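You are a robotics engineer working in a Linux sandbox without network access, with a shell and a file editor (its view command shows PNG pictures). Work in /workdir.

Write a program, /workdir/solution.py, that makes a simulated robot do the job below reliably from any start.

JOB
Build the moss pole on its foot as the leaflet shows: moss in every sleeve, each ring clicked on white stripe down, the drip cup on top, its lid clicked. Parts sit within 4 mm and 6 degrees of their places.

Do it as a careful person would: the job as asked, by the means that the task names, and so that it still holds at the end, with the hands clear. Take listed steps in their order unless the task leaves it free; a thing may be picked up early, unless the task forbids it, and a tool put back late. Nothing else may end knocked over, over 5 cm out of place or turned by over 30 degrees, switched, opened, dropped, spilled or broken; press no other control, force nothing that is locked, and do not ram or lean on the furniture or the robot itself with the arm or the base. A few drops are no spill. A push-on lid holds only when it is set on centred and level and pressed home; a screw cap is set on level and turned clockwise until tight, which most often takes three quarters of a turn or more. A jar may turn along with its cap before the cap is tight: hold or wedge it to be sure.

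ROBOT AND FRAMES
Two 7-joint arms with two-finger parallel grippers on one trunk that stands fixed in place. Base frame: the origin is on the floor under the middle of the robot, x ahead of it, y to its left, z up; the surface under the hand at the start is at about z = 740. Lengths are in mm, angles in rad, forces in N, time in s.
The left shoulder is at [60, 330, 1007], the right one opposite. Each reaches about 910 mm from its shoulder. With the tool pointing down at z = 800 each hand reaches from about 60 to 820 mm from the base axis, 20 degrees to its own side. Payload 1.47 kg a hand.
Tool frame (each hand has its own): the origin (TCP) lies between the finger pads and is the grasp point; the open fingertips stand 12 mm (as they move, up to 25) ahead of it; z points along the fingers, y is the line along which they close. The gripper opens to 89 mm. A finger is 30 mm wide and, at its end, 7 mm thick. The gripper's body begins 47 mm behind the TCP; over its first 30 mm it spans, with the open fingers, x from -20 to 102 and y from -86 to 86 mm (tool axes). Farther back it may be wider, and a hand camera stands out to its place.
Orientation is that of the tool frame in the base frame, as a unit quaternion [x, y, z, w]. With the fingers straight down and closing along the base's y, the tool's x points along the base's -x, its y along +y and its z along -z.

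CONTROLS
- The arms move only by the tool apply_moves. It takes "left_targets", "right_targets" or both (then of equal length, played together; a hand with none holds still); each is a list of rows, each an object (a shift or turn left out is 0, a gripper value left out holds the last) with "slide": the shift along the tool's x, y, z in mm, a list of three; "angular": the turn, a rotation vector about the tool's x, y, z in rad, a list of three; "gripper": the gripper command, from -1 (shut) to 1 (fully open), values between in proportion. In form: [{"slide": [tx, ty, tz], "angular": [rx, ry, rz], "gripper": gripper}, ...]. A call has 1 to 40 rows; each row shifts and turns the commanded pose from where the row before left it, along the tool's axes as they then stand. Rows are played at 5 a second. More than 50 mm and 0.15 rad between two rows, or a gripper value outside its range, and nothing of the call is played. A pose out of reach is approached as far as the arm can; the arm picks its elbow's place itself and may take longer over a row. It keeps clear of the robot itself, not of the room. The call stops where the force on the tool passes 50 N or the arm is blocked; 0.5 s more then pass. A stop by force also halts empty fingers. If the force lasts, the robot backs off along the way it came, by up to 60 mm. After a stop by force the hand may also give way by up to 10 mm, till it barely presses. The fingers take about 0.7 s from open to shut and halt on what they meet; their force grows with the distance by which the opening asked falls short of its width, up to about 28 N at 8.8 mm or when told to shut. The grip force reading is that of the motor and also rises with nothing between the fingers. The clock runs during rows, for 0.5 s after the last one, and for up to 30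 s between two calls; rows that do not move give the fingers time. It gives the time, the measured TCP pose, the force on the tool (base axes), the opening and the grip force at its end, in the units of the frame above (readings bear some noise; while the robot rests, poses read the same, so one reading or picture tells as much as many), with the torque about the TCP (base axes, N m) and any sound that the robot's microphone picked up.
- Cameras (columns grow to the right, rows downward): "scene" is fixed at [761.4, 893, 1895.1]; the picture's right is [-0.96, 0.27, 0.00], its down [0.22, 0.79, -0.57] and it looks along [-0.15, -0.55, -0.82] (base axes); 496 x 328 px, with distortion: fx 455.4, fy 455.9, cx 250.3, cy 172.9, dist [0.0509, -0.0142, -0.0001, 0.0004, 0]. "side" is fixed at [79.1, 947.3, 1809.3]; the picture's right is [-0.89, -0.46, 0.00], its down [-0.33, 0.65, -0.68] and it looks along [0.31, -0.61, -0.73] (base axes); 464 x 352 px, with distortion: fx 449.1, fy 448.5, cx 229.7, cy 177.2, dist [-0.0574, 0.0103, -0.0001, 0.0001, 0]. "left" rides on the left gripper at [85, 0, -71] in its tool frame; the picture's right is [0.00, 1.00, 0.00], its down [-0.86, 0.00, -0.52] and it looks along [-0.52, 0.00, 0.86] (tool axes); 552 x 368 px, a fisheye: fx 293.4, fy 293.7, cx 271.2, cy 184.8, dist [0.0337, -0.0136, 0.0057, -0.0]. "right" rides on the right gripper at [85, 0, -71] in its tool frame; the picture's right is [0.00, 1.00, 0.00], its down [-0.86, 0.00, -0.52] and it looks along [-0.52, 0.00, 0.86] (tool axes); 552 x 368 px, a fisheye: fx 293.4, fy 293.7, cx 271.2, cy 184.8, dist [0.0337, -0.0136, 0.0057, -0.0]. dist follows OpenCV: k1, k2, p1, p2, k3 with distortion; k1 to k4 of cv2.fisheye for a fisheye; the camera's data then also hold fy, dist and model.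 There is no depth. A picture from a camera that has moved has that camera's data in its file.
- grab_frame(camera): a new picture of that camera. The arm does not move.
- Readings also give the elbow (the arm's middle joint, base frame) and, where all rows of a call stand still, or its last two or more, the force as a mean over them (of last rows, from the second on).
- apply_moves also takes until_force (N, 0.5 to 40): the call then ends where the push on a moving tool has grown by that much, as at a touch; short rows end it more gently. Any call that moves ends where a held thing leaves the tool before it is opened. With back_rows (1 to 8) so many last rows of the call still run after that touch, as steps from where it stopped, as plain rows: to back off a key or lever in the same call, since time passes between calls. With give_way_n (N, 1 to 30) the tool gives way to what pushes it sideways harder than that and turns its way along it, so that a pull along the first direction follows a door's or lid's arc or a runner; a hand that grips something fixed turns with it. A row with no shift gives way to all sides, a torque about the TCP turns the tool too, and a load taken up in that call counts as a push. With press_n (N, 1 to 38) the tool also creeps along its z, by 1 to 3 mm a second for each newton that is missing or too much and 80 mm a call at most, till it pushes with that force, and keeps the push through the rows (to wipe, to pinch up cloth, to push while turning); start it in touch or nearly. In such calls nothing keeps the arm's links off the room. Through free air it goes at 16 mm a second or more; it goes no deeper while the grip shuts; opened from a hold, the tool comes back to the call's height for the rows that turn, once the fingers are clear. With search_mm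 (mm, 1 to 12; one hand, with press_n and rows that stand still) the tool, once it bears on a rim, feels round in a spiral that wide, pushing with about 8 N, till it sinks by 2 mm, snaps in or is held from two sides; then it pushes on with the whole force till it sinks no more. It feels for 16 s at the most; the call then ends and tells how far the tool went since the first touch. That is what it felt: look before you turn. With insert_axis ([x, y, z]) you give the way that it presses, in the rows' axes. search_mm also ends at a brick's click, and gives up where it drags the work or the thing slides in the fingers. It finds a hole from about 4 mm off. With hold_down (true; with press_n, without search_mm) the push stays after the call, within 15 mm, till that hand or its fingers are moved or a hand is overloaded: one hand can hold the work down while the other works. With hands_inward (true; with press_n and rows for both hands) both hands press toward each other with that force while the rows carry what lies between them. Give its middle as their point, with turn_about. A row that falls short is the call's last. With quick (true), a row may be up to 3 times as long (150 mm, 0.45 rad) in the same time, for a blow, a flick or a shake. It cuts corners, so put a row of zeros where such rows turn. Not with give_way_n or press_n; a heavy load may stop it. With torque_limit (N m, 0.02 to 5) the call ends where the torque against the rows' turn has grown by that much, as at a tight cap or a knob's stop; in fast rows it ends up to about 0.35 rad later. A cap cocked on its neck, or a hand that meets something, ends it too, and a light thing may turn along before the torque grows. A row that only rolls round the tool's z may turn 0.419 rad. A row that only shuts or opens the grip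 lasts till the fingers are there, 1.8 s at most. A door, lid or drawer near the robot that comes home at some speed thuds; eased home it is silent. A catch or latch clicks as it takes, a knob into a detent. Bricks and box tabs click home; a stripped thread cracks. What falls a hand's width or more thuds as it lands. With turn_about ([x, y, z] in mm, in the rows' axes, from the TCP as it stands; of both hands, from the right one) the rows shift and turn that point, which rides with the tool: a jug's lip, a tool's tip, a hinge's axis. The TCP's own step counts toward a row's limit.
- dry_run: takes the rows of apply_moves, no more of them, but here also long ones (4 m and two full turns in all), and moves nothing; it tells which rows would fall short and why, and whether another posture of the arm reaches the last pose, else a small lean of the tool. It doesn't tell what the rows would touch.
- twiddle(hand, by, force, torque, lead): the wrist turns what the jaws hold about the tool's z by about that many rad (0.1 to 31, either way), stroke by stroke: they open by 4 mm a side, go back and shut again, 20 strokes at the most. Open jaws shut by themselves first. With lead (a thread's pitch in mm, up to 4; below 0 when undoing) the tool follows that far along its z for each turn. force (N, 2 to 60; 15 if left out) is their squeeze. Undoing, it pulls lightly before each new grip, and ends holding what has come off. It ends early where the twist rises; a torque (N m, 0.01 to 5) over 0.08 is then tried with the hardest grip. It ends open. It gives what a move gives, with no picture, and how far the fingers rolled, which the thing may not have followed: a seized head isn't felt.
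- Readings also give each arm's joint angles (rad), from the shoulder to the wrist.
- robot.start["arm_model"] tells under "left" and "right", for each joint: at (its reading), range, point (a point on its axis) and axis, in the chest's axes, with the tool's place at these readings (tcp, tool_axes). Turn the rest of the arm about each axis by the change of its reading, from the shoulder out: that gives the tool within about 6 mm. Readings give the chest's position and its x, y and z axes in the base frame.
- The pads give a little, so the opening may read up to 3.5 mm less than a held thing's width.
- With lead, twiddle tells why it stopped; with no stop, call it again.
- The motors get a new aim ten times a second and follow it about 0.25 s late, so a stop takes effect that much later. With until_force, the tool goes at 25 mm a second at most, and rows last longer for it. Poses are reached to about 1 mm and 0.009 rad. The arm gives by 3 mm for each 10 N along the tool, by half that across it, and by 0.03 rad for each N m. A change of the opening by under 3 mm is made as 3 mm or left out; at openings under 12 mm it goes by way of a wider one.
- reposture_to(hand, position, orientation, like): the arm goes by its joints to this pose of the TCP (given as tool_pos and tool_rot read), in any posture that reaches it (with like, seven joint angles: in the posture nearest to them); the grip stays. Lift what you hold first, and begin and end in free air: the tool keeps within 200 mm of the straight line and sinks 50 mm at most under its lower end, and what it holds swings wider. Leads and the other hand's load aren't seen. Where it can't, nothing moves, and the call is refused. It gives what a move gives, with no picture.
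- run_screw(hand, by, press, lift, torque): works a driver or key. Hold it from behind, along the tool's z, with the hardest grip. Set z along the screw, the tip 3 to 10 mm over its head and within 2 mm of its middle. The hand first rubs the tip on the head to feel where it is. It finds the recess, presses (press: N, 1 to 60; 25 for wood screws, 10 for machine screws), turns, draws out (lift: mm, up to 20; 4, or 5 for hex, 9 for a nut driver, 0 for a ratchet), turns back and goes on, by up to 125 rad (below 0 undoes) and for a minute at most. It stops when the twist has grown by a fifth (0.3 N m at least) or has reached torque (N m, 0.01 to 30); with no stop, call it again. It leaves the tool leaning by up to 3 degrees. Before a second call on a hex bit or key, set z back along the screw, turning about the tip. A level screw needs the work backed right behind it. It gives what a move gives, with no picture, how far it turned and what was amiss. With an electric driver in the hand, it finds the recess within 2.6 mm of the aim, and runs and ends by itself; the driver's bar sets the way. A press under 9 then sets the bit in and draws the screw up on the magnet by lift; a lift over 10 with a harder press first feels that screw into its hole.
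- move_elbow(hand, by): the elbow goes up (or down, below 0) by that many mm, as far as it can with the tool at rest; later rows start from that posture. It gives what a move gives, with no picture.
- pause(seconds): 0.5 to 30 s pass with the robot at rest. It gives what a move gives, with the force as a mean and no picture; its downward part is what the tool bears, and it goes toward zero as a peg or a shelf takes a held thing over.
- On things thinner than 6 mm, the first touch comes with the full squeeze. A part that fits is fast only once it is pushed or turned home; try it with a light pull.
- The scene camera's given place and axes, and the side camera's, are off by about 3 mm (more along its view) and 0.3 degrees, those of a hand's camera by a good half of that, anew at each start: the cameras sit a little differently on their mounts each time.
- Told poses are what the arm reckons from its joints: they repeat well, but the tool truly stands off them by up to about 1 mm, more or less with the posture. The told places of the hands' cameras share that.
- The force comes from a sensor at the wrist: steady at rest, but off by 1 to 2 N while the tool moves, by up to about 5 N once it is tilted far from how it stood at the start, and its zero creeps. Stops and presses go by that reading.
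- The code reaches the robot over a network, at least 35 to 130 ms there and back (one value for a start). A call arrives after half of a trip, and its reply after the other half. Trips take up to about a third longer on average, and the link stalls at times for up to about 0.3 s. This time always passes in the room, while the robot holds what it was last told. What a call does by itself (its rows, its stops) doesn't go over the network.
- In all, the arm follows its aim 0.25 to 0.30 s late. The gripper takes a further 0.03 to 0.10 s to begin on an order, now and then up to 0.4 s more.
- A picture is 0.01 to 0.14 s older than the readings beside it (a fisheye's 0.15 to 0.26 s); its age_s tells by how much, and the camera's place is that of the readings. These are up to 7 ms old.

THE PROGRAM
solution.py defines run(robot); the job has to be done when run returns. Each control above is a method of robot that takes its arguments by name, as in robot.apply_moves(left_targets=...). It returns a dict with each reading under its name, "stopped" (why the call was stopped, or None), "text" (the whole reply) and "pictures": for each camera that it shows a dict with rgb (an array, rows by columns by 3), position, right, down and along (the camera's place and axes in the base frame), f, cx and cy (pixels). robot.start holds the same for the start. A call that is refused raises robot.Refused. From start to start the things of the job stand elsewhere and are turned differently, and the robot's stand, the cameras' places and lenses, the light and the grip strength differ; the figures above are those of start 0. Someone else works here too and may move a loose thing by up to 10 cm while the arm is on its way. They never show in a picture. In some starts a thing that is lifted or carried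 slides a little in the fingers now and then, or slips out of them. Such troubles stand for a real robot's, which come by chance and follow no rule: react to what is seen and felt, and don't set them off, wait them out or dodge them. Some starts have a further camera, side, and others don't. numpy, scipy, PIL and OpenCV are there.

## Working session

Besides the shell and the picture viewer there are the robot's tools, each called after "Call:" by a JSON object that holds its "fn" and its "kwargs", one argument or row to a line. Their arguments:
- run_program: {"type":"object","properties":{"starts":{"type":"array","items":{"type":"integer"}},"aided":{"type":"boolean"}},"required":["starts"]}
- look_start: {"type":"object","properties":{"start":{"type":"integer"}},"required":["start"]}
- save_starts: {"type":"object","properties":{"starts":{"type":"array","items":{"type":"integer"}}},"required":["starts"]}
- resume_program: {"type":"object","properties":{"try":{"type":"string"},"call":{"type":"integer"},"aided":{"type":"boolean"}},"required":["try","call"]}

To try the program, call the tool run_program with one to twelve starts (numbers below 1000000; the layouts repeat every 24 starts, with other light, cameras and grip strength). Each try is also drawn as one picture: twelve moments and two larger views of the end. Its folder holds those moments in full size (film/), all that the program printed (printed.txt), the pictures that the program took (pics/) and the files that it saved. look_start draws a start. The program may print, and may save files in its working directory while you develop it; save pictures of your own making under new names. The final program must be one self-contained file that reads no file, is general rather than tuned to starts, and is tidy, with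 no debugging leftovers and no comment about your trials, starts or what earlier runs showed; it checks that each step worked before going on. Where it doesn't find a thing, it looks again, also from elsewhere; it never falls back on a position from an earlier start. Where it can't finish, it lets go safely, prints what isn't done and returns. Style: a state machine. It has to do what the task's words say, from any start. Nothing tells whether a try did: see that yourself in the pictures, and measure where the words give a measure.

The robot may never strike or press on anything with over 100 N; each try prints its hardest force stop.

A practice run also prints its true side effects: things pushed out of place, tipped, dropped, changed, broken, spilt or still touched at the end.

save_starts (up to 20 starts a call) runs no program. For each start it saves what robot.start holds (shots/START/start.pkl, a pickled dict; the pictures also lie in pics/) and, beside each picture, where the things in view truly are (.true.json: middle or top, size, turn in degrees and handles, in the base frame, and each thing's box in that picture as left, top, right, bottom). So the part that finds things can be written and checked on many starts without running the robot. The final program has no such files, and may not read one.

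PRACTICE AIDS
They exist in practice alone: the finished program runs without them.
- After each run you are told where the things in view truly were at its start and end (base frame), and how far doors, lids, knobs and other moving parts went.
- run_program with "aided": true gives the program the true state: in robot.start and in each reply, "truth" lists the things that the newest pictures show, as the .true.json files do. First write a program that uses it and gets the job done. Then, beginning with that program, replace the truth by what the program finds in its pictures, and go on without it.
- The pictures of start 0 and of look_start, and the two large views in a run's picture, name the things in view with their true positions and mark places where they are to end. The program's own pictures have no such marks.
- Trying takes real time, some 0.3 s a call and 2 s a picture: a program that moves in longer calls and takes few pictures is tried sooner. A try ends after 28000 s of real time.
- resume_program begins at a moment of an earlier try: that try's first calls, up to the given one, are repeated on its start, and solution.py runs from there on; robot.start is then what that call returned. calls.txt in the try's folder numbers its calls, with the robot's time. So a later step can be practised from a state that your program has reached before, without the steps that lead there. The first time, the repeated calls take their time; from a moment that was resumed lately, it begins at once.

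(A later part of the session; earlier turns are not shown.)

Call:
{"fn": "run_program", "kwargs": {
  "starts": [5,11,17],
  "aided": true
}}

```text
start 5: the program ran to its end; ended at 671 s after 395 calls; force stops 0; side effects: none; picture: runs/038_start5/film.png
truly, at the start (base frame, mm): cast pole foot middle [498.0, -172.0, 763.0], turned 101.0 degrees; black mesh sleeve middle [429.0, -55.0, 791.0], turned 180.0 degrees; pressed moss core middle [640.0, 247.0, 788.0], turned 63.0 degrees; black mesh sleeve middle [656.0, -14.0, 791.0], turned -52.0 degrees; pressed moss core middle [567.0, 92.0, 788.0], turned 63.0 degrees; black mesh sleeve middle [520.0, 193.0, 791.0], turned 119.0 degrees; pressed moss core middle [404.0, 169.0, 788.0], turned -2.0 degrees; white drip cup middle [629.0, -258.0, 774.0], turned -130.0 degrees; green joining ring middle [363.0, -167.0, 763.0], turned -64.0 degrees; green joining ring middle [574.0, -348.0, 763.0], turned -107.0 degrees; green joining ring middle [397.0, -539.0, 763.0], turned 122.0 degrees; blue drip lid middle [571.0, -515.0, 762.0], turned -57.0 degrees; moss pole kit board middle [527.0, -135.0, 744.0], turned -87.0 degrees
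truly, at the end (base frame, mm): cast pole foot middle [498.0, -172.0, 763.0], turned 101.0 degrees; black mesh sleeve middle [499.0, -171.0, 803.0], turned 148.0 degrees; pressed moss core middle [499.0, -172.0, 979.0], turned 10.0 degrees; black mesh sleeve middle [499.0, -172.0, 891.0], turned -67.0 degrees; pressed moss core middle [499.0, -171.0, 803.0], turned 13.0 degrees; black mesh sleeve middle [498.0, -171.0, 979.0], turned -18.0 degrees; pressed moss core middle [498.0, -172.0, 891.0], turned 0.0 degrees; white drip cup middle [498.0, -171.0, 1050.0], turned -34.0 degrees; green joining ring middle [499.0, -171.0, 850.0], turned 5.0 degrees; green joining ring middle [499.0, -172.0, 938.0], turned -16.0 degrees; green joining ring middle [498.0, -171.0, 1026.0], turned -162.0 degrees; blue drip lid middle [498.0, -171.0, 1082.0], turned -24.0 degrees
Step 6: the hand met something on its way down.
Step 6: the ring is not where it was seen.
Step 7: the sleeve has slipped out of the fingers.
Step 7: the sleeve has slipped out of the fingers.
Not sure: the cup of step 10 seems to sit askew.

start 11: the program ran to its end; ended at 676 s after 391 calls; force stops 0; side effects: none; picture: runs/038_start11/film.png
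truly, at the start (base frame, mm): cast pole foot middle [377.0, 20.0, 763.0], turned 59.0 degrees; black mesh sleeve middle [271.0, 414.0, 791.0], turned -88.0 degrees; pressed moss core middle [490.0, 322.0, 788.0], turned 103.0 degrees; black mesh sleeve middle [383.0, 444.0, 791.0], turned -107.0 degrees; pressed moss core middle [236.0, 129.0, 788.0], turned 54.0 degrees; black mesh sleeve middle [411.0, 373.0, 791.0], turned -176.0 degrees; pressed moss core middle [254.0, 263.0, 788.0], turned 115.0 degrees; white drip cup middle [233.0, -119.0, 774.0], turned -117.0 degrees; green joining ring middle [222.0, 6.0, 763.0], turned -61.0 degrees; green joining ring middle [489.0, -171.0, 763.0], turned -15.0 degrees; green joining ring middle [266.0, -374.0, 763.0], turned -2.0 degrees; blue drip lid middle [475.0, -260.0, 762.0], turned -123.0 degrees; moss pole kit board middle [386.0, 29.0, 744.0], turned -89.0 degrees; moss pole leaflet middle [751.0, -83.0, 873.0], turned -109.0 degrees
truly, at the end (base frame, mm): cast pole foot middle [377.0, 20.0, 763.0], turned 59.0 degrees; black mesh sleeve middle [377.0, 20.0, 979.0], turned -30.0 degrees; pressed moss core middle [378.0, 19.0, 891.0], turned 41.0 degrees; black mesh sleeve middle [378.0, 20.0, 891.0], turned 145.0 degrees; pressed moss core middle [377.0, 20.0, 803.0], turned 53.0 degrees; black mesh sleeve middle [378.0, 20.0, 803.0], turned 88.0 degrees; pressed moss core middle [377.0, 20.0, 979.0], turned 36.0 degrees; white drip cup middle [377.0, 20.0, 1050.0], turned -128.0 degrees; green joining ring middle [378.0, 20.0, 939.0], turned -5.0 degrees; green joining ring middle [378.0, 20.0, 851.0], turned -3.0 degrees; green joining ring middle [377.0, 20.0, 1027.0], turned -19.0 degrees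; blue drip lid middle [377.0, 20.0, 1082.0], turned -81.0 degrees
Step 6: the part or the pole has shifted.
Step 11: the pole's top is not to be seen.
Step 11: the lid has slipped out of the fingers.
Step 11: the pole's top is not to be seen.
Step 11: the pole's top is not to be seen.
The moss pole is built.

start 17: the program ran to its end; ended at 470 s after 312 calls; force stops 0; side effects: none; picture: runs/038_start17/film.png
truly, at the start (base frame, mm): cast pole foot middle [451.0, 32.0, 763.0], turned -169.0 degrees; black mesh sleeve middle [572.0, -45.0, 791.0], turned 123.0 degrees; pressed moss core middle [316.0, 107.0, 788.0], turned 102.0 degrees; black mesh sleeve middle [557.0, 300.0, 791.0], turned -175.0 degrees; pressed moss core middle [382.0, 272.0, 788.0], turned -177.0 degrees; black mesh sleeve middle [459.0, 337.0, 791.0], turned 99.0 degrees; pressed moss core middle [307.0, 265.0, 788.0], turned -150.0 degrees; white drip cup middle [314.0, -165.0, 774.0], turned -55.0 degrees; green joining ring middle [314.0, -56.0, 763.0], turned -146.0 degrees; green joining ring middle [261.0, -300.0, 762.0], turned -120.0 degrees; green joining ring middle [350.0, -361.0, 763.0], turned -74.0 degrees; blue drip lid middle [529.0, -325.0, 762.0], turned -154.0 degrees; moss pole kit board middle [430.0, 40.0, 744.0], turned -90.0 degrees; moss pole leaflet middle [769.0, -57.0, 873.0], turned -83.0 degrees
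truly, at the end (base frame, mm): cast pole foot middle [451.0, 32.0, 763.0], turned -169.0 degrees; black mesh sleeve middle [451.0, 32.0, 803.0], turned 133.0 degrees; pressed moss core middle [451.0, 32.0, 803.0], turned 84.0 degrees; black mesh sleeve middle [452.0, 33.0, 891.0], turned -176.0 degrees; pressed moss core middle [452.0, 33.0, 891.0], turned 138.0 degrees; black mesh sleeve middle [452.0, 33.0, 979.0], turned 5.0 degrees; pressed moss core middle [453.0, 33.0, 979.0], turned 162.0 degrees; white drip cup middle [452.0, 33.0, 1050.0], turned -8.0 degrees; green joining ring middle [451.0, 32.0, 851.0], turned -151.0 degrees; green joining ring middle [452.0, 33.0, 939.0], turned -36.0 degrees; green joining ring middle [452.0, 33.0, 1027.0], turned 59.0 degrees; blue drip lid middle [452.0, 33.0, 1082.0], turned -170.0 degrees
Step 9: the part or the pole has shifted.
The moss pole is built.
```

```bash
cd /workdir && grep -v "refused\|reposture" runs/038_start5/log.txt | cut -c1-250 | grep -A34 "COCK cup"; echo;  grep -v "refused\|reposture" runs/038_start11/log.txt | cut -c1-250 | grep -A50 "COCK cup"; grep -B3 -A6 "hand met" runs/038_start5/log.txt | cut -c1-200
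```

```text
  COCK cup [331.9, 10.1] [-1.5, 5.2, 0.0]
 569.2 v69 check->STRAIGHTEN cpu0.2 cup[503.7, -176.3, 1051.1]/0 q0.50
  TRUE [4.8, -5.2, 0.0] [('ring', [499.0, -172.0, 850.0], 0), ('ring', [499.0, -172.0, 938.0], 0), ('ring', [499.0, -173.0, 1026.0], 0)]
      !576.8 right at [498.6, -174.6, 1077.6] F[0.3, -0.5, -0.3] w53.3  the force on the tool changed by as much as was asked []
 578.1 v69 straighten->CHECK cpu0.0 
 581.6 v70 check->STRAIGHTEN cpu0.3 cup[504.0, -175.8, 1050.9]/0 q0.43
  TRUE [4.6, -4.7, 0.0] [('ring', [499.0, -172.0, 850.0], 0), ('ring', [499.0, -172.0, 938.0], 0), ('ring', [498.0, -172.0, 1026.0], 0)]
      !588.9 right at [498.0, -174.2, 1078.2] F[0.6, -0.2, 0.1] w53.3  the force on the tool changed by as much as was asked []
 590.0 v70 straighten->CHECK cpu0.0 
 593.1 v71 check->STRAIGHTEN cpu0.3 cup[503.9, -176.0, 1050.8]/0 q0.43
  TRUE [4.9, -4.6, 0.0] [('ring', [499.0, -171.0, 850.0], 0), ('ring', [499.0, -172.0, 938.0], 0), ('ring', [498.0, -172.0, 1026.0], 0)]
      !600.2 right at [498.9, -174.9, 1078.2] F[0.1, -0.4, -0.2] w53.3  the force on the tool changed by as much as was asked []
 601.3 v71 straighten->CHECK cpu0.0 
 607.7 v73 check->STRAIGHTEN cpu0.5 cup[503.4, -175.7, 1050.9]/0 q0.38
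  TRUE [3.7, -5.0, 0.0] [('ring', [499.0, -171.0, 850.0], 0), ('ring', [499.0, -172.0, 938.0], 0), ('ring', [498.0, -172.0, 1026.0], 0)]
      !616.1 right at [498.9, -175.3, 1077.3] F[0.2, -0.6, -0.2] w53.3  the force on the tool changed by as much as was asked []
 617.4 v73 straighten->CHECK cpu0.0 
 620.6 v74 check->CHOOSE cpu0.2 cup[503.5, -175.4, 1051.1]/0 q0.43
  TRUE [5.2, -4.3, 0.0] [('ring', [499.0, -171.0, 850.0], 0), ('ring', [499.0, -172.0, 938.0], 0), ('ring', [498.0, -172.0, 1026.0], 0)]
 625.5 v74 choose->APPROACH cpu1.3 right lid[569.8, -512.6, 762.5]/0 relay=False cost11.2 z[0.0, 0.0, -1.0] q[-1.4, 0.8, 1.3, 1.8, -0.9, 1.2, -1.9]
 632.0 v75 approach->GRASP cpu0.1 lid[572.8, -515.8, 762.5]/0
 636.2 v76 grasp->CARRY cpu0.1 lid[573.7, -517.4, 762.4]/2 q0.91 held[-1.8, -0.0, 39.0] tilt-0.1 w17.7 c-2.6
 638.6 v76 carry->AIM cpu0.1 
 642.1 v77 aim->SEAT cpu0.2  held[-0.5, 1.1, 38.9] tilt0.0 w17.7 c-2.6 qh0.98 n6 rim[500.0, -179.0, 1075.0] qs0.56 seat[499.1, -179.6, 1106.9]
      !645.2 right at [493.7, -181.9, 1114.9] F[0.3, -0.1, 0.0] w17.7  the force on the tool changed by as much as was asked []
  COCK lid [259.9, 9.6] [0.6, -3.4, 0.0]
 652.9 v79 check->STRAIGHTEN cpu0.3 lid[509.1, -181.8, 1081.6]/0 q0.69
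  TRUE [0.0, 0.0, 0.0] [('ring', [499.0, -172.0, 938.0], 0), ('ring', [498.0, -171.0, 1026.0], 0), ('lid', [498.0, -174.0, 1087.0], 16)]
      !659.7 right at [496.2, -170.9, 1109.1] F[0.4, -0.4, -0.9] w17.7  the force on the tool changed by as much as was asked ['heard: snap']
 661.0 v79 straighten->CHECK cpu0.0 
 664.4 v80 check->CHOOSE cpu0.1 lid[499.5, -171.2, 1082.1]/0 q1.00
  TRUE [-0.4, 0.2, 0.0] [('ring', [499.0, -172.0, 938.0], 0), ('ring', [498.0, -171.0, 1026.0], 0), ('lid', [498.0, -171.0, 1082.0], 0)]
 664.4 v80 choose->FINISH cpu0.0 
Not sure: the cup of step 10 seems to sit askew.
 671.2 v80 finish->None cpu0.3 

  COCK cup [284.0, 4.9] [2.1, -2.8, 0.0]
 444.8 v54 check->STRAIGHTEN cpu0.4 cup[373.8, 26.9, 1050.8]/0 q0.51
  TRUE [0.0, 0.0, 0.0] [('ring', [378.0, 20.0, 939.0], 0), ('ring', [378.0, 20.0, 851.0], 0), ('ring', [378.0, 19.0, 1027.0], 0)]
      !452.2 left at [374.6, 13.0, 1078.2] F[-0.1, -0.2, 0.9] w53.6  the force on the tool changed by as much as was asked []
 453.2 v54 straighten->CHECK cpu0.0 
 456.3 v55 check->STRAIGHTEN cpu0.3 cup[372.5, 26.6, 1052.4]/0 q0.58
  TRUE [-3.9, 7.4, 0.0] [('ring', [378.0, 20.0, 939.0], 0), ('ring', [378.0, 20.0, 851.0], 0), ('ring', [378.0, 19.0, 1027.0], 0)]
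      !463.8 left at [375.7, 13.5, 1077.8] F[0.0, -0.1, 1.3] w53.1  the force on the tool changed by as much as was asked []
 464.9 v55 straighten->CHECK cpu0.0 
 471.1 v57 check->CHOOSE cpu0.5 cup[372.4, 27.5, 1052.7]/0 q0.58
  TRUE [0.0, 0.0, 0.0] [('ring', [378.0, 20.0, 939.0], 0), ('ring', [377.0, 20.0, 851.0], 0), ('ring', [377.0, 20.0, 1027.0], 0)]
 478.6 v57 choose->APPROACH cpu1.6 right lid[474.9, -258.7, 762.5]/0 relay=False cost11.9 z[0.0, 0.0, -1.0] q[1.7, -0.6, -1.5, 2.3, -0.7, 1.1, 0.7]
 484.2 v58 approach->GRASP cpu0.1 lid[473.0, -259.7, 762.5]/0
 488.2 v59 grasp->CARRY cpu0.1 lid[472.8, -260.1, 762.7]/3 q0.88 held[-0.3, 0.0, 38.6] tilt-0.0 w17.2 c2.2
 491.7 v59 carry->AIM cpu0.4 
Step 11: the pole's top is not to be seen.
 492.8 v60 aim->SURVEY cpu0.1  held[0.9, -0.5, 38.9] tilt0.4 w17.2 c2.2 qh0.89 n6 rimNone qs0.11 seat[378.0, 13.6, 1072.3]
      !517.0 right at [382.8, -212.3, 1169.6] F[-0.1, -0.7, 0.3] w0.0  the held thing left the tool ['heard: thud']
 517.0 v63 survey->CARRY cpu0.5 board[388.0, 28.0] foot[378.8, 18.0, 763.0]/0 sleeve[378.8, 18.0, 803.5]/0 moss[378.8, 18.0, 803.5]/0 ring[378.8, 18.0, 850.5]/0 sleeve[378.8, 18.0, 891.5]/0 moss[378.8, 18.0, 891.5]/0 ring[378.8, 18.0, 938.5]/0 sleeve
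 520.6 v63 carry->RECOVER cpu0.1 
Step 11: the lid has slipped out of the fingers.
 523.8 v63 recover->SURVEY cpu0.0 
 551.0 v67 survey->CHOOSE cpu0.5 board[388.0, 28.0] lid[566.6, -304.4, 758.4]/13 foot[379.1, 18.1, 763.0]/0 sleeve[379.1, 18.1, 803.5]/0 moss[379.1, 18.1, 803.5]/0 ring[379.1, 18.1, 850.5]/0 sleeve[379.1, 18.1, 891.5]/0 moss[379.1, 18.1, 891.5]/0 rin
 555.6 v67 choose->APPROACH cpu0.8 right lid[566.6, -304.4, 758.4]/13 relay=False cost19.8 z[-0.23, -0.0, -0.97] q[-0.6, 0.5, 0.8, 1.7, -0.3, 1.3, 2.4]
 561.4 v68 approach->GRASP cpu0.1 lid[565.1, -302.1, 758.5]/14
 565.5 v69 grasp->CARRY cpu0.1 lid[564.8, -301.2, 756.8]/14 q0.85 held[-1.3, 0.0, 40.0] tilt0.7 w17.7 c2.2
 569.2 v69 carry->AIM cpu0.3 
Step 11: the pole's top is not to be seen.
 570.2 v70 aim->SURVEY cpu0.8  held[1.3, -0.7, 40.6] tilt-0.1 w17.7 c2.2 qh0.79 n42 rimNone qs0.15 seat[378.0, 13.6, 1072.3]
 604.1 v74 survey->CARRY cpu0.5 board[388.0, 28.0] foot[379.2, 18.3, 763.0]/0 sleeve[379.2, 18.3, 803.5]/0 moss[379.2, 18.3, 803.5]/0 ring[379.2, 18.3, 850.5]/0 sleeve[379.2, 18.3, 891.5]/0 moss[379.2, 18.3, 891.5]/0 ring[379.2, 18.3, 938.5]/0 sleeve
 609.7 v74 carry->AIM cpu0.3 
Step 11: the pole's top is not to be seen.
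 610.7 v75 aim->SURVEY cpu0.1  held[2.1, -0.3, 38.1] tilt0.3 w17.7 c2.2 qh0.91 n6 rimNone qs0.13 seat[378.0, 13.6, 1072.3]
 642.4 v79 survey->CARRY cpu0.6 board[388.0, 28.0] foot[379.0, 18.1, 763.0]/0 sleeve[379.0, 18.1, 803.5]/0 moss[379.0, 18.1, 803.5]/0 ring[379.0, 18.1, 850.5]/0 sleeve[379.0, 18.1, 891.5]/0 moss[379.0, 18.1, 891.5]/0 ring[379.0, 18.1, 938.5]/0 sleeve
 649.2 v79 carry->AIM cpu0.1 
 652.0 v80 aim->SEAT cpu0.1  held[2.6, -0.3, 37.4] tilt0.3 w17.7 c2.2 qh0.93 n4 rim[372.1, 29.2, 1075.0] qs0.78 seat[372.5, 26.4, 1105.4]
      !655.6 right at [371.1, 30.1, 1109.6] F[-0.4, -0.3, 1.8] w17.7  the force on the tool changed by as much as was asked []
  COCK lid [210.5, 10.0] [2.6, -2.7, 0.0]
 660.2 v81 check->PRESS cpu0.1 lid[376.7, 19.0, 1082.9]/0 q0.99
  TRUE [0.1, -1.8, 0.0] [('ring', [377.0, 20.0, 851.0], 0), ('ring', [377.0, 20.0, 1027.0], 0), ('lid', [377.0, 20.0, 1083.0], 0)]
      !667.0 right at [377.3, 22.9, 1120.7] F[-0.5, -0.2, 3.5] w0.0  the force on the tool changed by as much as was asked ['heard: snap']
 668.1 v81 press->CHECK cpu0.0 
 671.6 v82 check->CHOOSE cpu0.1 lid[376.8, 19.1, 1081.5]/0 q1.00
  TRUE [0.1, -0.3, 0.0] [('ring', [378.0, 20.0, 851.0], 0), ('ring', [377.0, 20.0, 1027.0], 0), ('lid', [377.0, 20.0, 1082.0], 0)]
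 671.6 v82 choose->FINISH cpu0.0 
The moss pole is built.
 675.9 v82 finish->None cpu0.0 
  TRUE [0.3, -0.2, 0.0] [('sleeve', [499.0, -172.0, 803.0], 0), ('sleeve', [499.0, -173.0, 891.0], 0), ('ring', [499.0, -172.0, 851.0], 0)]
 206.7 v25 choose->APPROACH cpu2.4 right ring[572.6, -346.9, 763.5]/0 relay=False cost9.0 z[0.0, 0.0, -1.0] q[-0.9, 0.4, 1.0, 2.0, -0.4, 1.0, 0.5]
      !212.8 right at [572.5, -348.2, 793.1] F[0.2, -0.2, 0.1] w82.2  the force on the tool changed by as much as was asked []
Step 6: the hand met something on its way down.
 216.7 v26 approach->CHOOSE cpu0.2 ring[572.3, -349.2, 763.5]/0
 220.3 v26 choose->APPROACH cpu2.0 right ring[572.3, -349.2, 763.5]/0 relay=False cost12.4 z[0.0, 0.0, -1.0] q[-0.9, 0.4, 1.0, 2.0, -0.4, 1.0, -0.3]
Step 6: the ring is not where it was seen.
 221.4 v27 approach->CHOOSE cpu0.3 ring[572.3, -349.2, 763.5]/0
 226.2 v27 choose->APPROACH cpu2.0 right ring[579.7, -401.2, 763.5]/0 relay=False cost16.1 z[0.0, 0.0, -1.0] q[-0.9, 0.4, 0.9, 1.9, -0.4, 1.0, -1.7]
 232.5 v28 approach->GRASP cpu0.1 ring[581.7, -400.5, 763.5]/0
```

```bash
cd /workdir && export OMP_NUM_THREADS=1 && python dv.py 38:5 om 69 74 77 && cp v/a.png v/b.png && python dv.py 38:11 om 55 60 75 && sed -n 1,400p src/c_vision*
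```

```text
# --------------------------------------------------------------------------------------------
# Seeing
# --------------------------------------------------------------------------------------------

def ramp(value, zero, one):
    return np.clip((value - zero) / (one - zero), 0.0, 1.0)


def box(xs, ys, zs):
    return np.array([(x, y, z) for x in xs for y in ys for z in zs], float)


def gripper_hulls(opening):
    """Convex pieces of the gripper that its own camera sees, in the tool frame."""
    tip, hulls = fingertip(opening), [box((-22, 22), (-55, -20, 20, 55), (-42, -50))]
    for side in (-1, 1):
        pad = opening / 2 + np.array([0.0, 7.0, 13.0, 30.0])
        hulls.append(box((-15, 15), side * pad[:2], tip - np.array([0, 20, 42])))
        hulls.append(box((-10, 10), side * pad[1:3], tip - np.array([8, 42])))
        hulls.append(np.vstack([box((-15, 15), side * (pad[0] + [2, 19]), [tip - 40]),
                                box((-15, 15), side * (pad[0] + [-12, 36]), [tip - 62])]))
    return hulls


class View:
    """One picture of a hand camera, with its geometry and the colours of the kit marked."""

    def __init__(self, picture, tool, opening, correction=0.0):
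        self.correction = correction  # of the camera's told place, along the tool
        self.eye = picture["position"] + correction * tool[:3, 2]
        self.axes = np.column_stack([picture["right"], picture["down"], picture["along"]])
        self.focal = np.array([picture["f"], picture.get("fy", picture["f"])])
        self.centre = np.array([picture["cx"], picture["cy"]]) - 0.5
        self.bend = np.append(picture["dist"][3::-1], 1.0)
        self.light = ((np.asarray(picture["rgb"], np.float32)[..., :3] / 255 + 0.055) / 1.055) ** 2.4
        self.shape = self.light.shape[:2]
        red, green, blue = cv2.split(np.log(cv2.GaussianBlur(self.light, (0, 0), 0.7) + 0.002))
        self.tones = np.dstack([red - green, blue - green, green])
        self.burnt_red, self.burnt = red > -0.03, (red > -0.03) & (green > -0.03)
        self.blocked = self.mask([placed(tool, hull) for hull in gripper_hulls(opening)], grow=4)
        self.hints, self.marks, self.evidence = {}, {}, {}
        self.pale = self.wood = self.wood_hue = None

    def project(self, points):
        local = (points - self.eye) @ self.axes
        off = np.maximum(np.hypot(local[..., 0], local[..., 1]), 1e-9)
        angle = np.minimum(np.arctan2(off, local[..., 2]), 1.5)
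        radius = angle * np.polyval(self.bend, angle ** 2)
        return self.centre + self.focal * local[..., :2] * (radius / off)[..., None]

    def rays(self, pixels):
        flat = (pixels - self.centre) / self.focal
        radius = np.maximum(np.linalg.norm(flat, axis=-1, keepdims=True), 1e-9)
        angles = np.linspace(0, 1.5, 151)
        angle = np.interp(radius, angles * np.polyval(self.bend, angles ** 2), angles)
        return np.concatenate([flat / radius * np.sin(angle), np.cos(angle)], -1) @ self.axes.T

    def in_line(self, point, height):
        """The point at that height on the line of sight through a point."""
        return self.eye + (point - self.eye) * (height - self.eye[2]) / (point[2] - self.eye[2])

    @staticmethod
    def sample(image, pixels, beyond=0.0):
        """Values of an image at a two-dimensional array of pixels."""
        return cv2.remap(np.asarray(image, np.float32), pixels.astype(np.float32), None,
                         cv2.INTER_LINEAR, borderValue=(beyond,) * 4)

    def polygon(self, hull):
        return cv2.convexHull(self.project(hull).astype(np.float32))

    def mask(self, hulls, grow=0):
        image = np.zeros(self.shape, np.uint8)
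        for hull in hulls:
            if np.max(unit(hull - self.eye) @ self.axes[:, 2]) > 0.4:
                cv2.fillConvexPoly(image, np.round(self.polygon(hull) * 16).astype(np.int32), 1, shift=4)
        return cv2.dilate(image, np.ones((2 * grow + 1,) * 2, np.uint8)) > 0

    def parts_mask(self, parts, grow=0):
        return self.mask([hull for part in parts for hull in part.hulls()], grow)

    def block_balls(self, centres, radii):
        """Marks what is hidden behind these balls."""
        outward = circle(12)[:, :2]
        self.blocked |= self.mask([centre + radius * outward @ across(unit(centre - self.eye))
                                   for centre, radius in zip(centres, radii)])

    def ground(self, height):
        """Where every fourth pixel of every fourth row looks at a level plane."""
        rows, columns = (np.arange(0, size, 4) for size in self.shape)
        rays = self.rays(np.dstack(np.meshgrid(columns, rows)))
        return self.eye + rays * (height - self.eye[2]) / np.minimum(rays[..., 2:], -0.05)

    def block_solid(self, distance, in_front=()):
        """Marks where a thing on the table is seen, given by the distance from it and the parts before it."""
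        heights = np.arange(TABLE_Z + 10, min(self.eye[2], TABLE_Z + 280), 30)
        hit = np.any([distance(self.ground(height)) < 0 for height in heights], axis=0)
        hit = cv2.resize(hit.astype(np.uint8), self.shape[::-1]) > 0
        self.blocked |= hit & ~self.parts_mask(in_front, grow=20)

    def tones_against(self, board_tone):
        """How each pixel differs from the board. A burnt-out pixel counts as wood unless it is yellow."""
        red, blue, light = cv2.split(self.tones - board_tone.astype(np.float32))
        lost = np.maximum(blue, 0) * self.burnt
        woody = self.burnt_red & ~(self.burnt & (blue < -0.15))
        red, blue, light = red - lost, blue - lost, light + lost
        return np.where(woody, np.maximum(red, -0.64 * blue), red), blue, light

    def board_tone(self, board, parts, expected):
        """The colour of the board in this picture; the expected one where too little of it is seen."""
        bare = (board.outside(self.ground(BOARD_Z)) < -8) & ~(self.blocked | self.parts_mask(parts))[::4, ::4]
        tones = np.dstack(self.tones_against(expected))[::4, ::4][bare]
        if len(tones) < 200:
            return expected
        return expected + np.median(tones[tones[:, 2] >= np.percentile(tones[:, 2], 60)], axis=0)

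    def classify(self, board_tone):
        """Sorts the pixels by how their colour differs from the board's.

        For each kind of part, a hint falls off at its outline, a mark says that a pixel has its
        colour, and the evidence is 1 on it, -1 on bare wood and near 0 on other things.
        """
        red, blue, light = self.tones_against(board_tone)
        warm, green = 0.54 * red - 0.84 * blue, -0.84 * red - 0.54 * blue
        lit, plain = ramp(light, -4.4, -3.6), ramp(green, 0.35, 0.2)
        self.hints = {
            FOOT: ramp(warm, 0.0, -0.3) * plain * ramp(light, -3.2, -2.4),
            SLEEVE: ramp(light, -1.2, -2.8) * (1 - ramp(green, 0.3, 0.6) * lit),
            MOSS: ramp(green, 0.04, 0.3) * ramp(red, -0.4, -0.2) * ramp(blue, -0.1, -0.3) * lit,
            RING: ramp(red, 0.0, -0.28) * ramp(green, 0.1, 0.35) * ramp(blue, 0.7, 0.4),
            CUP: ramp(warm, 0.25, -0.3) * plain * ramp(light, -2.6, -1.6),
            LID: ramp(blue, 0.35, 0.75) * ramp(red, -0.35, -0.75),
        }
        self.marks = {kind: hint > 0.5 for kind, hint in self.hints.items()}
        self.marks[FOOT] &= light < -0.45
        self.marks[RING] &= ramp(red, -0.2, -0.65) * ramp(green, 0.25, 0.6) > 0.5
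        self.marks[CUP] = (self.hints[CUP] > 0.6) & (cv2.blur(1.0 * self.burnt_red, (3, 3)) < 0.1)
        self.pale = (np.abs(green) < 0.14) & (np.abs(warm - 0.05) < 0.17) & (light > -0.7)
        self.wood = (np.abs(green) < 0.14) & (warm > -0.08) & (light > -2.0)
        self.wood_hue = ramp(warm, -0.1, 0.1) * ramp(light, -3.6, -2.8)
        gap = int(10 * self.focal[0] / max(self.eye[2] - BOARD_Z - 50, 100)) | 1
        brush = cv2.getStructuringElement(cv2.MORPH_ELLIPSE, (gap, gap))
        for kind, mark in self.marks.items():
            filled = cv2.morphologyEx((mark & ~self.blocked).astype(np.uint8), cv2.MORPH_CLOSE, brush)
            outlines = cv2.findContours(filled, cv2.RETR_EXTERNAL, cv2.CHAIN_APPROX_SIMPLE)[0]
            cv2.drawContours(filled, outlines, -1, 1, cv2.FILLED)
            against = np.where(self.wood & ((warm > 0.3) | (kind is not CUP)), -1.0, -0.3)
            against[self.burnt & (kind is CUP)] = 0.25
            self.evidence[kind] = np.where(filled > 0, 1.0, against)

    def hidden(self, part, others):
        """Where the robot or a nearer part covers the picture."""
        reach = np.linalg.norm(part.middle - self.eye)
        nearer = [other for other in others if np.linalg.norm(other.middle - self.eye) < reach]
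        return self.blocked | self.parts_mask(nearer, grow=2)

    def agreement(self, part, others):
        """The share of a part that is in view, and the mean evidence for it there.

        A glancing look counts for nothing.
        """
        hulls = part.hulls(part.coloured_pieces(self.eye))
        seen = self.mask(hulls) & ~self.hidden(part, others)
        if seen.sum() < 40 or unit(self.eye - part.middle)[2] < 0.4:
            return 0.0, 0.0
        whole = cv2.contourArea(self.polygon(np.vstack(hulls)))
        return seen.sum() / whole, self.evidence[part.kind][seen].mean()

    def unexplained(self, part, others):
        """The share of a part's picture that has its colour and lies on none of the others."""
        own, taken = self.parts_mask([part]), self.parts_mask(others)
        return np.sum(own & ~taken & ~self.blocked & (self.evidence[part.kind] > 0)) / max(own.sum(), 40)

    def coloured_share(self, part, others):
        """How much of a sleeve's floor, or of a ring's upper wall, has the part's colour."""
        outward = circle(36) @ part.frame[:3, :3].T
        if part.kind is SLEEVE:
            points = np.vstack([part.at(1) + radius * outward for radius in (6, 10, 14, 18)])
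            facing = np.full(len(points), abs(unit(self.eye - part.base) @ part.axis))
            colour = 1 - self.wood_hue
        else:
            points = part.at(part.kind.height - STRIPE_TOP / 2 - 0.5) + part.kind.radius * outward
            facing = np.sum(unit(self.eye - points) * outward, axis=1)
            colour = self.marks[RING]
        if np.sum(facing > 0.32) < 4:
            return None
        pixels = self.project(points[facing > 0.32])[None]
        seen = self.sample(self.hidden(part, others), pixels, beyond=1.0) < 0.1
        return self.sample(colour, pixels)[seen].mean() if seen.mean() > 0.5 else None

    def find_edges(self, hint, pixels, normals, reach):
        """Looks along the normals for where a hint ends. Returns the offsets and the contrasts."""
        offsets = np.arange(-reach - 4.0, reach + 4.1, 0.5)
        line = pixels[:, None] + offsets[:, None] * normals[:, None]
        beside = normals[:, None, ::-1] * [1, -1]
        hints = sum(self.sample(hint, line + k * beside) for k in (-1.5, 0, 1.5)) / 3
        colours = sum(self.sample(self.light, line + k * beside) for k in (-1.5, 0, 1.5)) / 3

        def fall(values):
            smooth = cv2.blur(values, (4, 1))
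            return smooth[:, 4:-12] - smooth[:, 13:-3]

        contrast, rows = fall(hints), np.arange(len(pixels))
        best = np.argmax(contrast * (1 - 0.4 * (offsets[8:-8] / reach) ** 2), axis=1)
        change = np.einsum("nsc,nc->ns", colours, unit(fall(colours)[rows, best]))
        slope = change[:, :-2] - change[:, 2:]
        near = best[:, None] + 7 + np.arange(-4, 5)
        peak = near[rows, np.argmax(slope[rows[:, None], near], axis=1)]
        before, at, after = (slope[rows, peak + k] for k in (-1, 0, 1))
        fine = np.clip(0.5 * (after - before) / np.maximum(2 * at - before - after, 1e-6), -1, 1)
        return offsets[peak + 1] + 0.5 * fine, contrast[rows, best]

    def image_normals(self, points, tangents, outwards):
        pixels = self.project(points)
        normals = unit((self.project(points + 0.1 * tangents) - pixels)[:, ::-1] * [1, -1])
        facing = np.sum((self.project(points + 0.1 * outwards) - pixels) * normals, axis=1)
        return pixels, normals * np.sign(facing)[:, None]

    def outline(self, part, hidden):
        """The visible edges of a part, in groups: points, pixels, outward normals and their hint."""
        frame, pieces = part.frame, part.coloured_pieces(self.eye)
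        eye = (self.eye - part.base) @ frame[:3, :3]
        masks = [self.mask([hull]) for hull in part.hulls(pieces)] if len(pieces) > 1 else []
        edges = [(rim_of(np.array(piece, float), eye), self.hints[part.kind], masks[:k] + masks[k + 1:])
                 for k, piece in enumerate(pieces)]
        if part.kind is RING:
            edges.append((ring_hole(eye), self.hints[RING], []))
        if part.kind is CUP and eye[2] > CUP.height + 10:
            edges.append((hole_edge(CUP_MOUTH, CUP.height), self.tones[..., 2] / 3, []))
        for (points, tangents, outwards), hint, own in edges:
            shown = (points[:, 2] > part.sunk + 1) | (part.sunk == 0)
            if shown.any():
                points = placed(frame, points[shown])
                directions = [direction[shown] @ frame[:3, :3].T for direction in (tangents, outwards)]
                pixels, normals = self.image_normals(points, *directions)
                covered = np.any([hidden] + own, axis=0)
                free = self.sample(covered, (pixels + 2 * normals)[None], beyond=1.0)[0] < 0.1
                if free.sum() > 2:
                    yield points[free], pixels[free], normals[free], hint


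def hole_edge(radius, height):
    """Points, tangents and inward directions along the edge of a round hole."""
    outward = circle(44)
    return np.array([radius * outward + height * UP, np.cross(UP, outward), -outward])


def ring_hole(eye):
    """The near edge of the hole in a ring's shelf, as far as the ring's wall lets it be seen."""
    shelf, rim = (RING_SHELF[1], RING.height) if eye[2] > RING.height / 2 else (RING_SHELF[0], 0.0)
    points, _, inward = edge = hole_edge(RING_HOLE, shelf)
    at_rim = points + (eye - points) * (rim - shelf) / (eye[2] - shelf + 1e-6)
    return edge[:, (inward @ eye < 0) & (np.hypot(at_rim[:, 0], at_rim[:, 1]) < 23)]


def rim_of(profile, eye):
    """Points, tangents and outward directions where a convex round solid turns away from the eye."""
    azimuth, off = np.arctan2(eye[1], eye[0]), max(np.hypot(eye[0], eye[1]), 1e-6)
    slants = unit(np.diff(profile, axis=0))
    normals = np.vstack([[0, -1], slants[:, ::-1] * [1, -1], [0, 1]])
    anchors = np.vstack([profile[0], profile])
    points, tangents = [], []
    for index, (radius, height) in enumerate(profile):
        angles = np.linspace(0, 2 * np.pi, int(2 * radius) + 4, endpoint=False)
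        facing = [normals[k, 0] * (off * np.cos(angles) - anchors[k, 0])
                  + normals[k, 1] * (eye[2] - anchors[k, 1]) > 0 for k in (index, index + 1)]
        angles = angles[facing[0] != facing[1]] + azimuth
        points.append(radius * level_directions(angles) + height * UP)
        tangents.append(level_directions(angles + np.pi / 2))
    for low, high, normal in zip(profile[:-1], profile[1:], normals[1:]):
        cosine = (low[0] - normal[1] * (eye[2] - low[1]) / normal[0]) / off
        if abs(cosine) < 1:
            count = int(np.linalg.norm(high - low) / 3) + 1
            shares = (np.arange(count)[:, None] + 0.5) / count
            for angle in azimuth + np.arccos(cosine) * np.array([-1, 1]):
                first, last = (np.array([r * np.cos(angle), r * np.sin(angle), z]) for r, z in (low, high))
                points.append(first + shares * (last - first))
                tangents.append(np.tile(unit(last - first), (count, 1)))
    points, tangents = np.vstack(points), np.vstack(tangents)
    outwards = unit(np.cross(tangents, points - eye))
    away = np.sum(outwards * (points - profile[:, 1].mean() * UP), axis=1, keepdims=True)
    return points, tangents, outwards * np.sign(away)


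def robust_step(slopes, offsets, usable, scale, prior_slopes, prior_offsets):
    """A least-squares step towards the edges that were found, paying little heed to strays."""
    step = np.zeros(slopes.shape[1])
    for _ in range(5):
        weights = usable / (1 + ((offsets - slopes @ step) / scale) ** 2) ** 2 / (2 * scale) ** 2
        step = np.linalg.solve(slopes.T @ (weights[:, None] * slopes) + prior_slopes.T @ prior_slopes,
                               slopes.T @ (weights * offsets) + prior_slopes.T @ prior_offsets)
    return step


def least_contrast(kind):
    return 0.07 if kind is CUP else 0.25


def fit(part, views, others=(), slack=(20, 20, 3, 0.3), reaches=(12, 7, 4, 3, 3)):
    """Moves a part until its outline lies on the edges in the views.

    The slack tells how far off it may be: in x, y and z, and in the direction of its axis; a lying
    part may swing round more. Several views never quite agree, so each may shift by a few pixels too.
    Returns the part and the share of its visible outline that has an edge.
    """
    alike = [other for other in others if other.kind is part.kind]
    hidden = [view.hidden(part, others) | view.parts_mask(alike, grow=2) for view in views]
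    start, shifts = part, np.zeros((len(views), 2))
    stiffness = 1 / np.concatenate([slack[:3], [slack[3] + 0.4 * part.lying, slack[3]],
                                    np.full(shifts.size, 1.0 if len(views) > 1 else 0.01)])
    for reach in reaches:
        sideways = np.array(across(part.axis))
        rows = []
        for index, (view, covered) in enumerate(zip(views, hidden)):
            for points, pixels, normals, hint in view.outline(part, covered):
                offsets, contrast = view.find_edges(hint, pixels + shifts[index], normals, reach)
                moves = list(np.eye(3)) + [np.cross(np.cross(part.axis, side), points - part.middle)
                                           for side in sideways]
                slopes = [np.sum((view.project(points + 0.01 * move) - pixels) * normals, 1) / 0.01
                          for move in moves]
                slopes += [normals * (other == index) for other in range(len(views))]
                rows.append(np.column_stack(slopes + [offsets, contrast > least_contrast(part.kind)]))
        if not rows:
            return start, 0.0
        rows = np.vstack(rows)
        slopes, offsets, usable = rows[:, :-2], rows[:, -2], rows[:, -1]
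        back = np.concatenate([start.middle - part.middle, sideways @ start.axis, -shifts.ravel()])
        step = robust_step(slopes, offsets, usable, reach / 3, np.diag(stiffness), stiffness * back)
        part = part.centred(part.middle + step[:3], unit(part.axis + step[3:5] @ sideways))
        shifts += step[5:].reshape(-1, 2)
    matched = usable * ramp(np.abs(offsets - slopes @ step), 2.4, 0.6)
    return part, float(matched.sum() / max(len(rows), 25))
```

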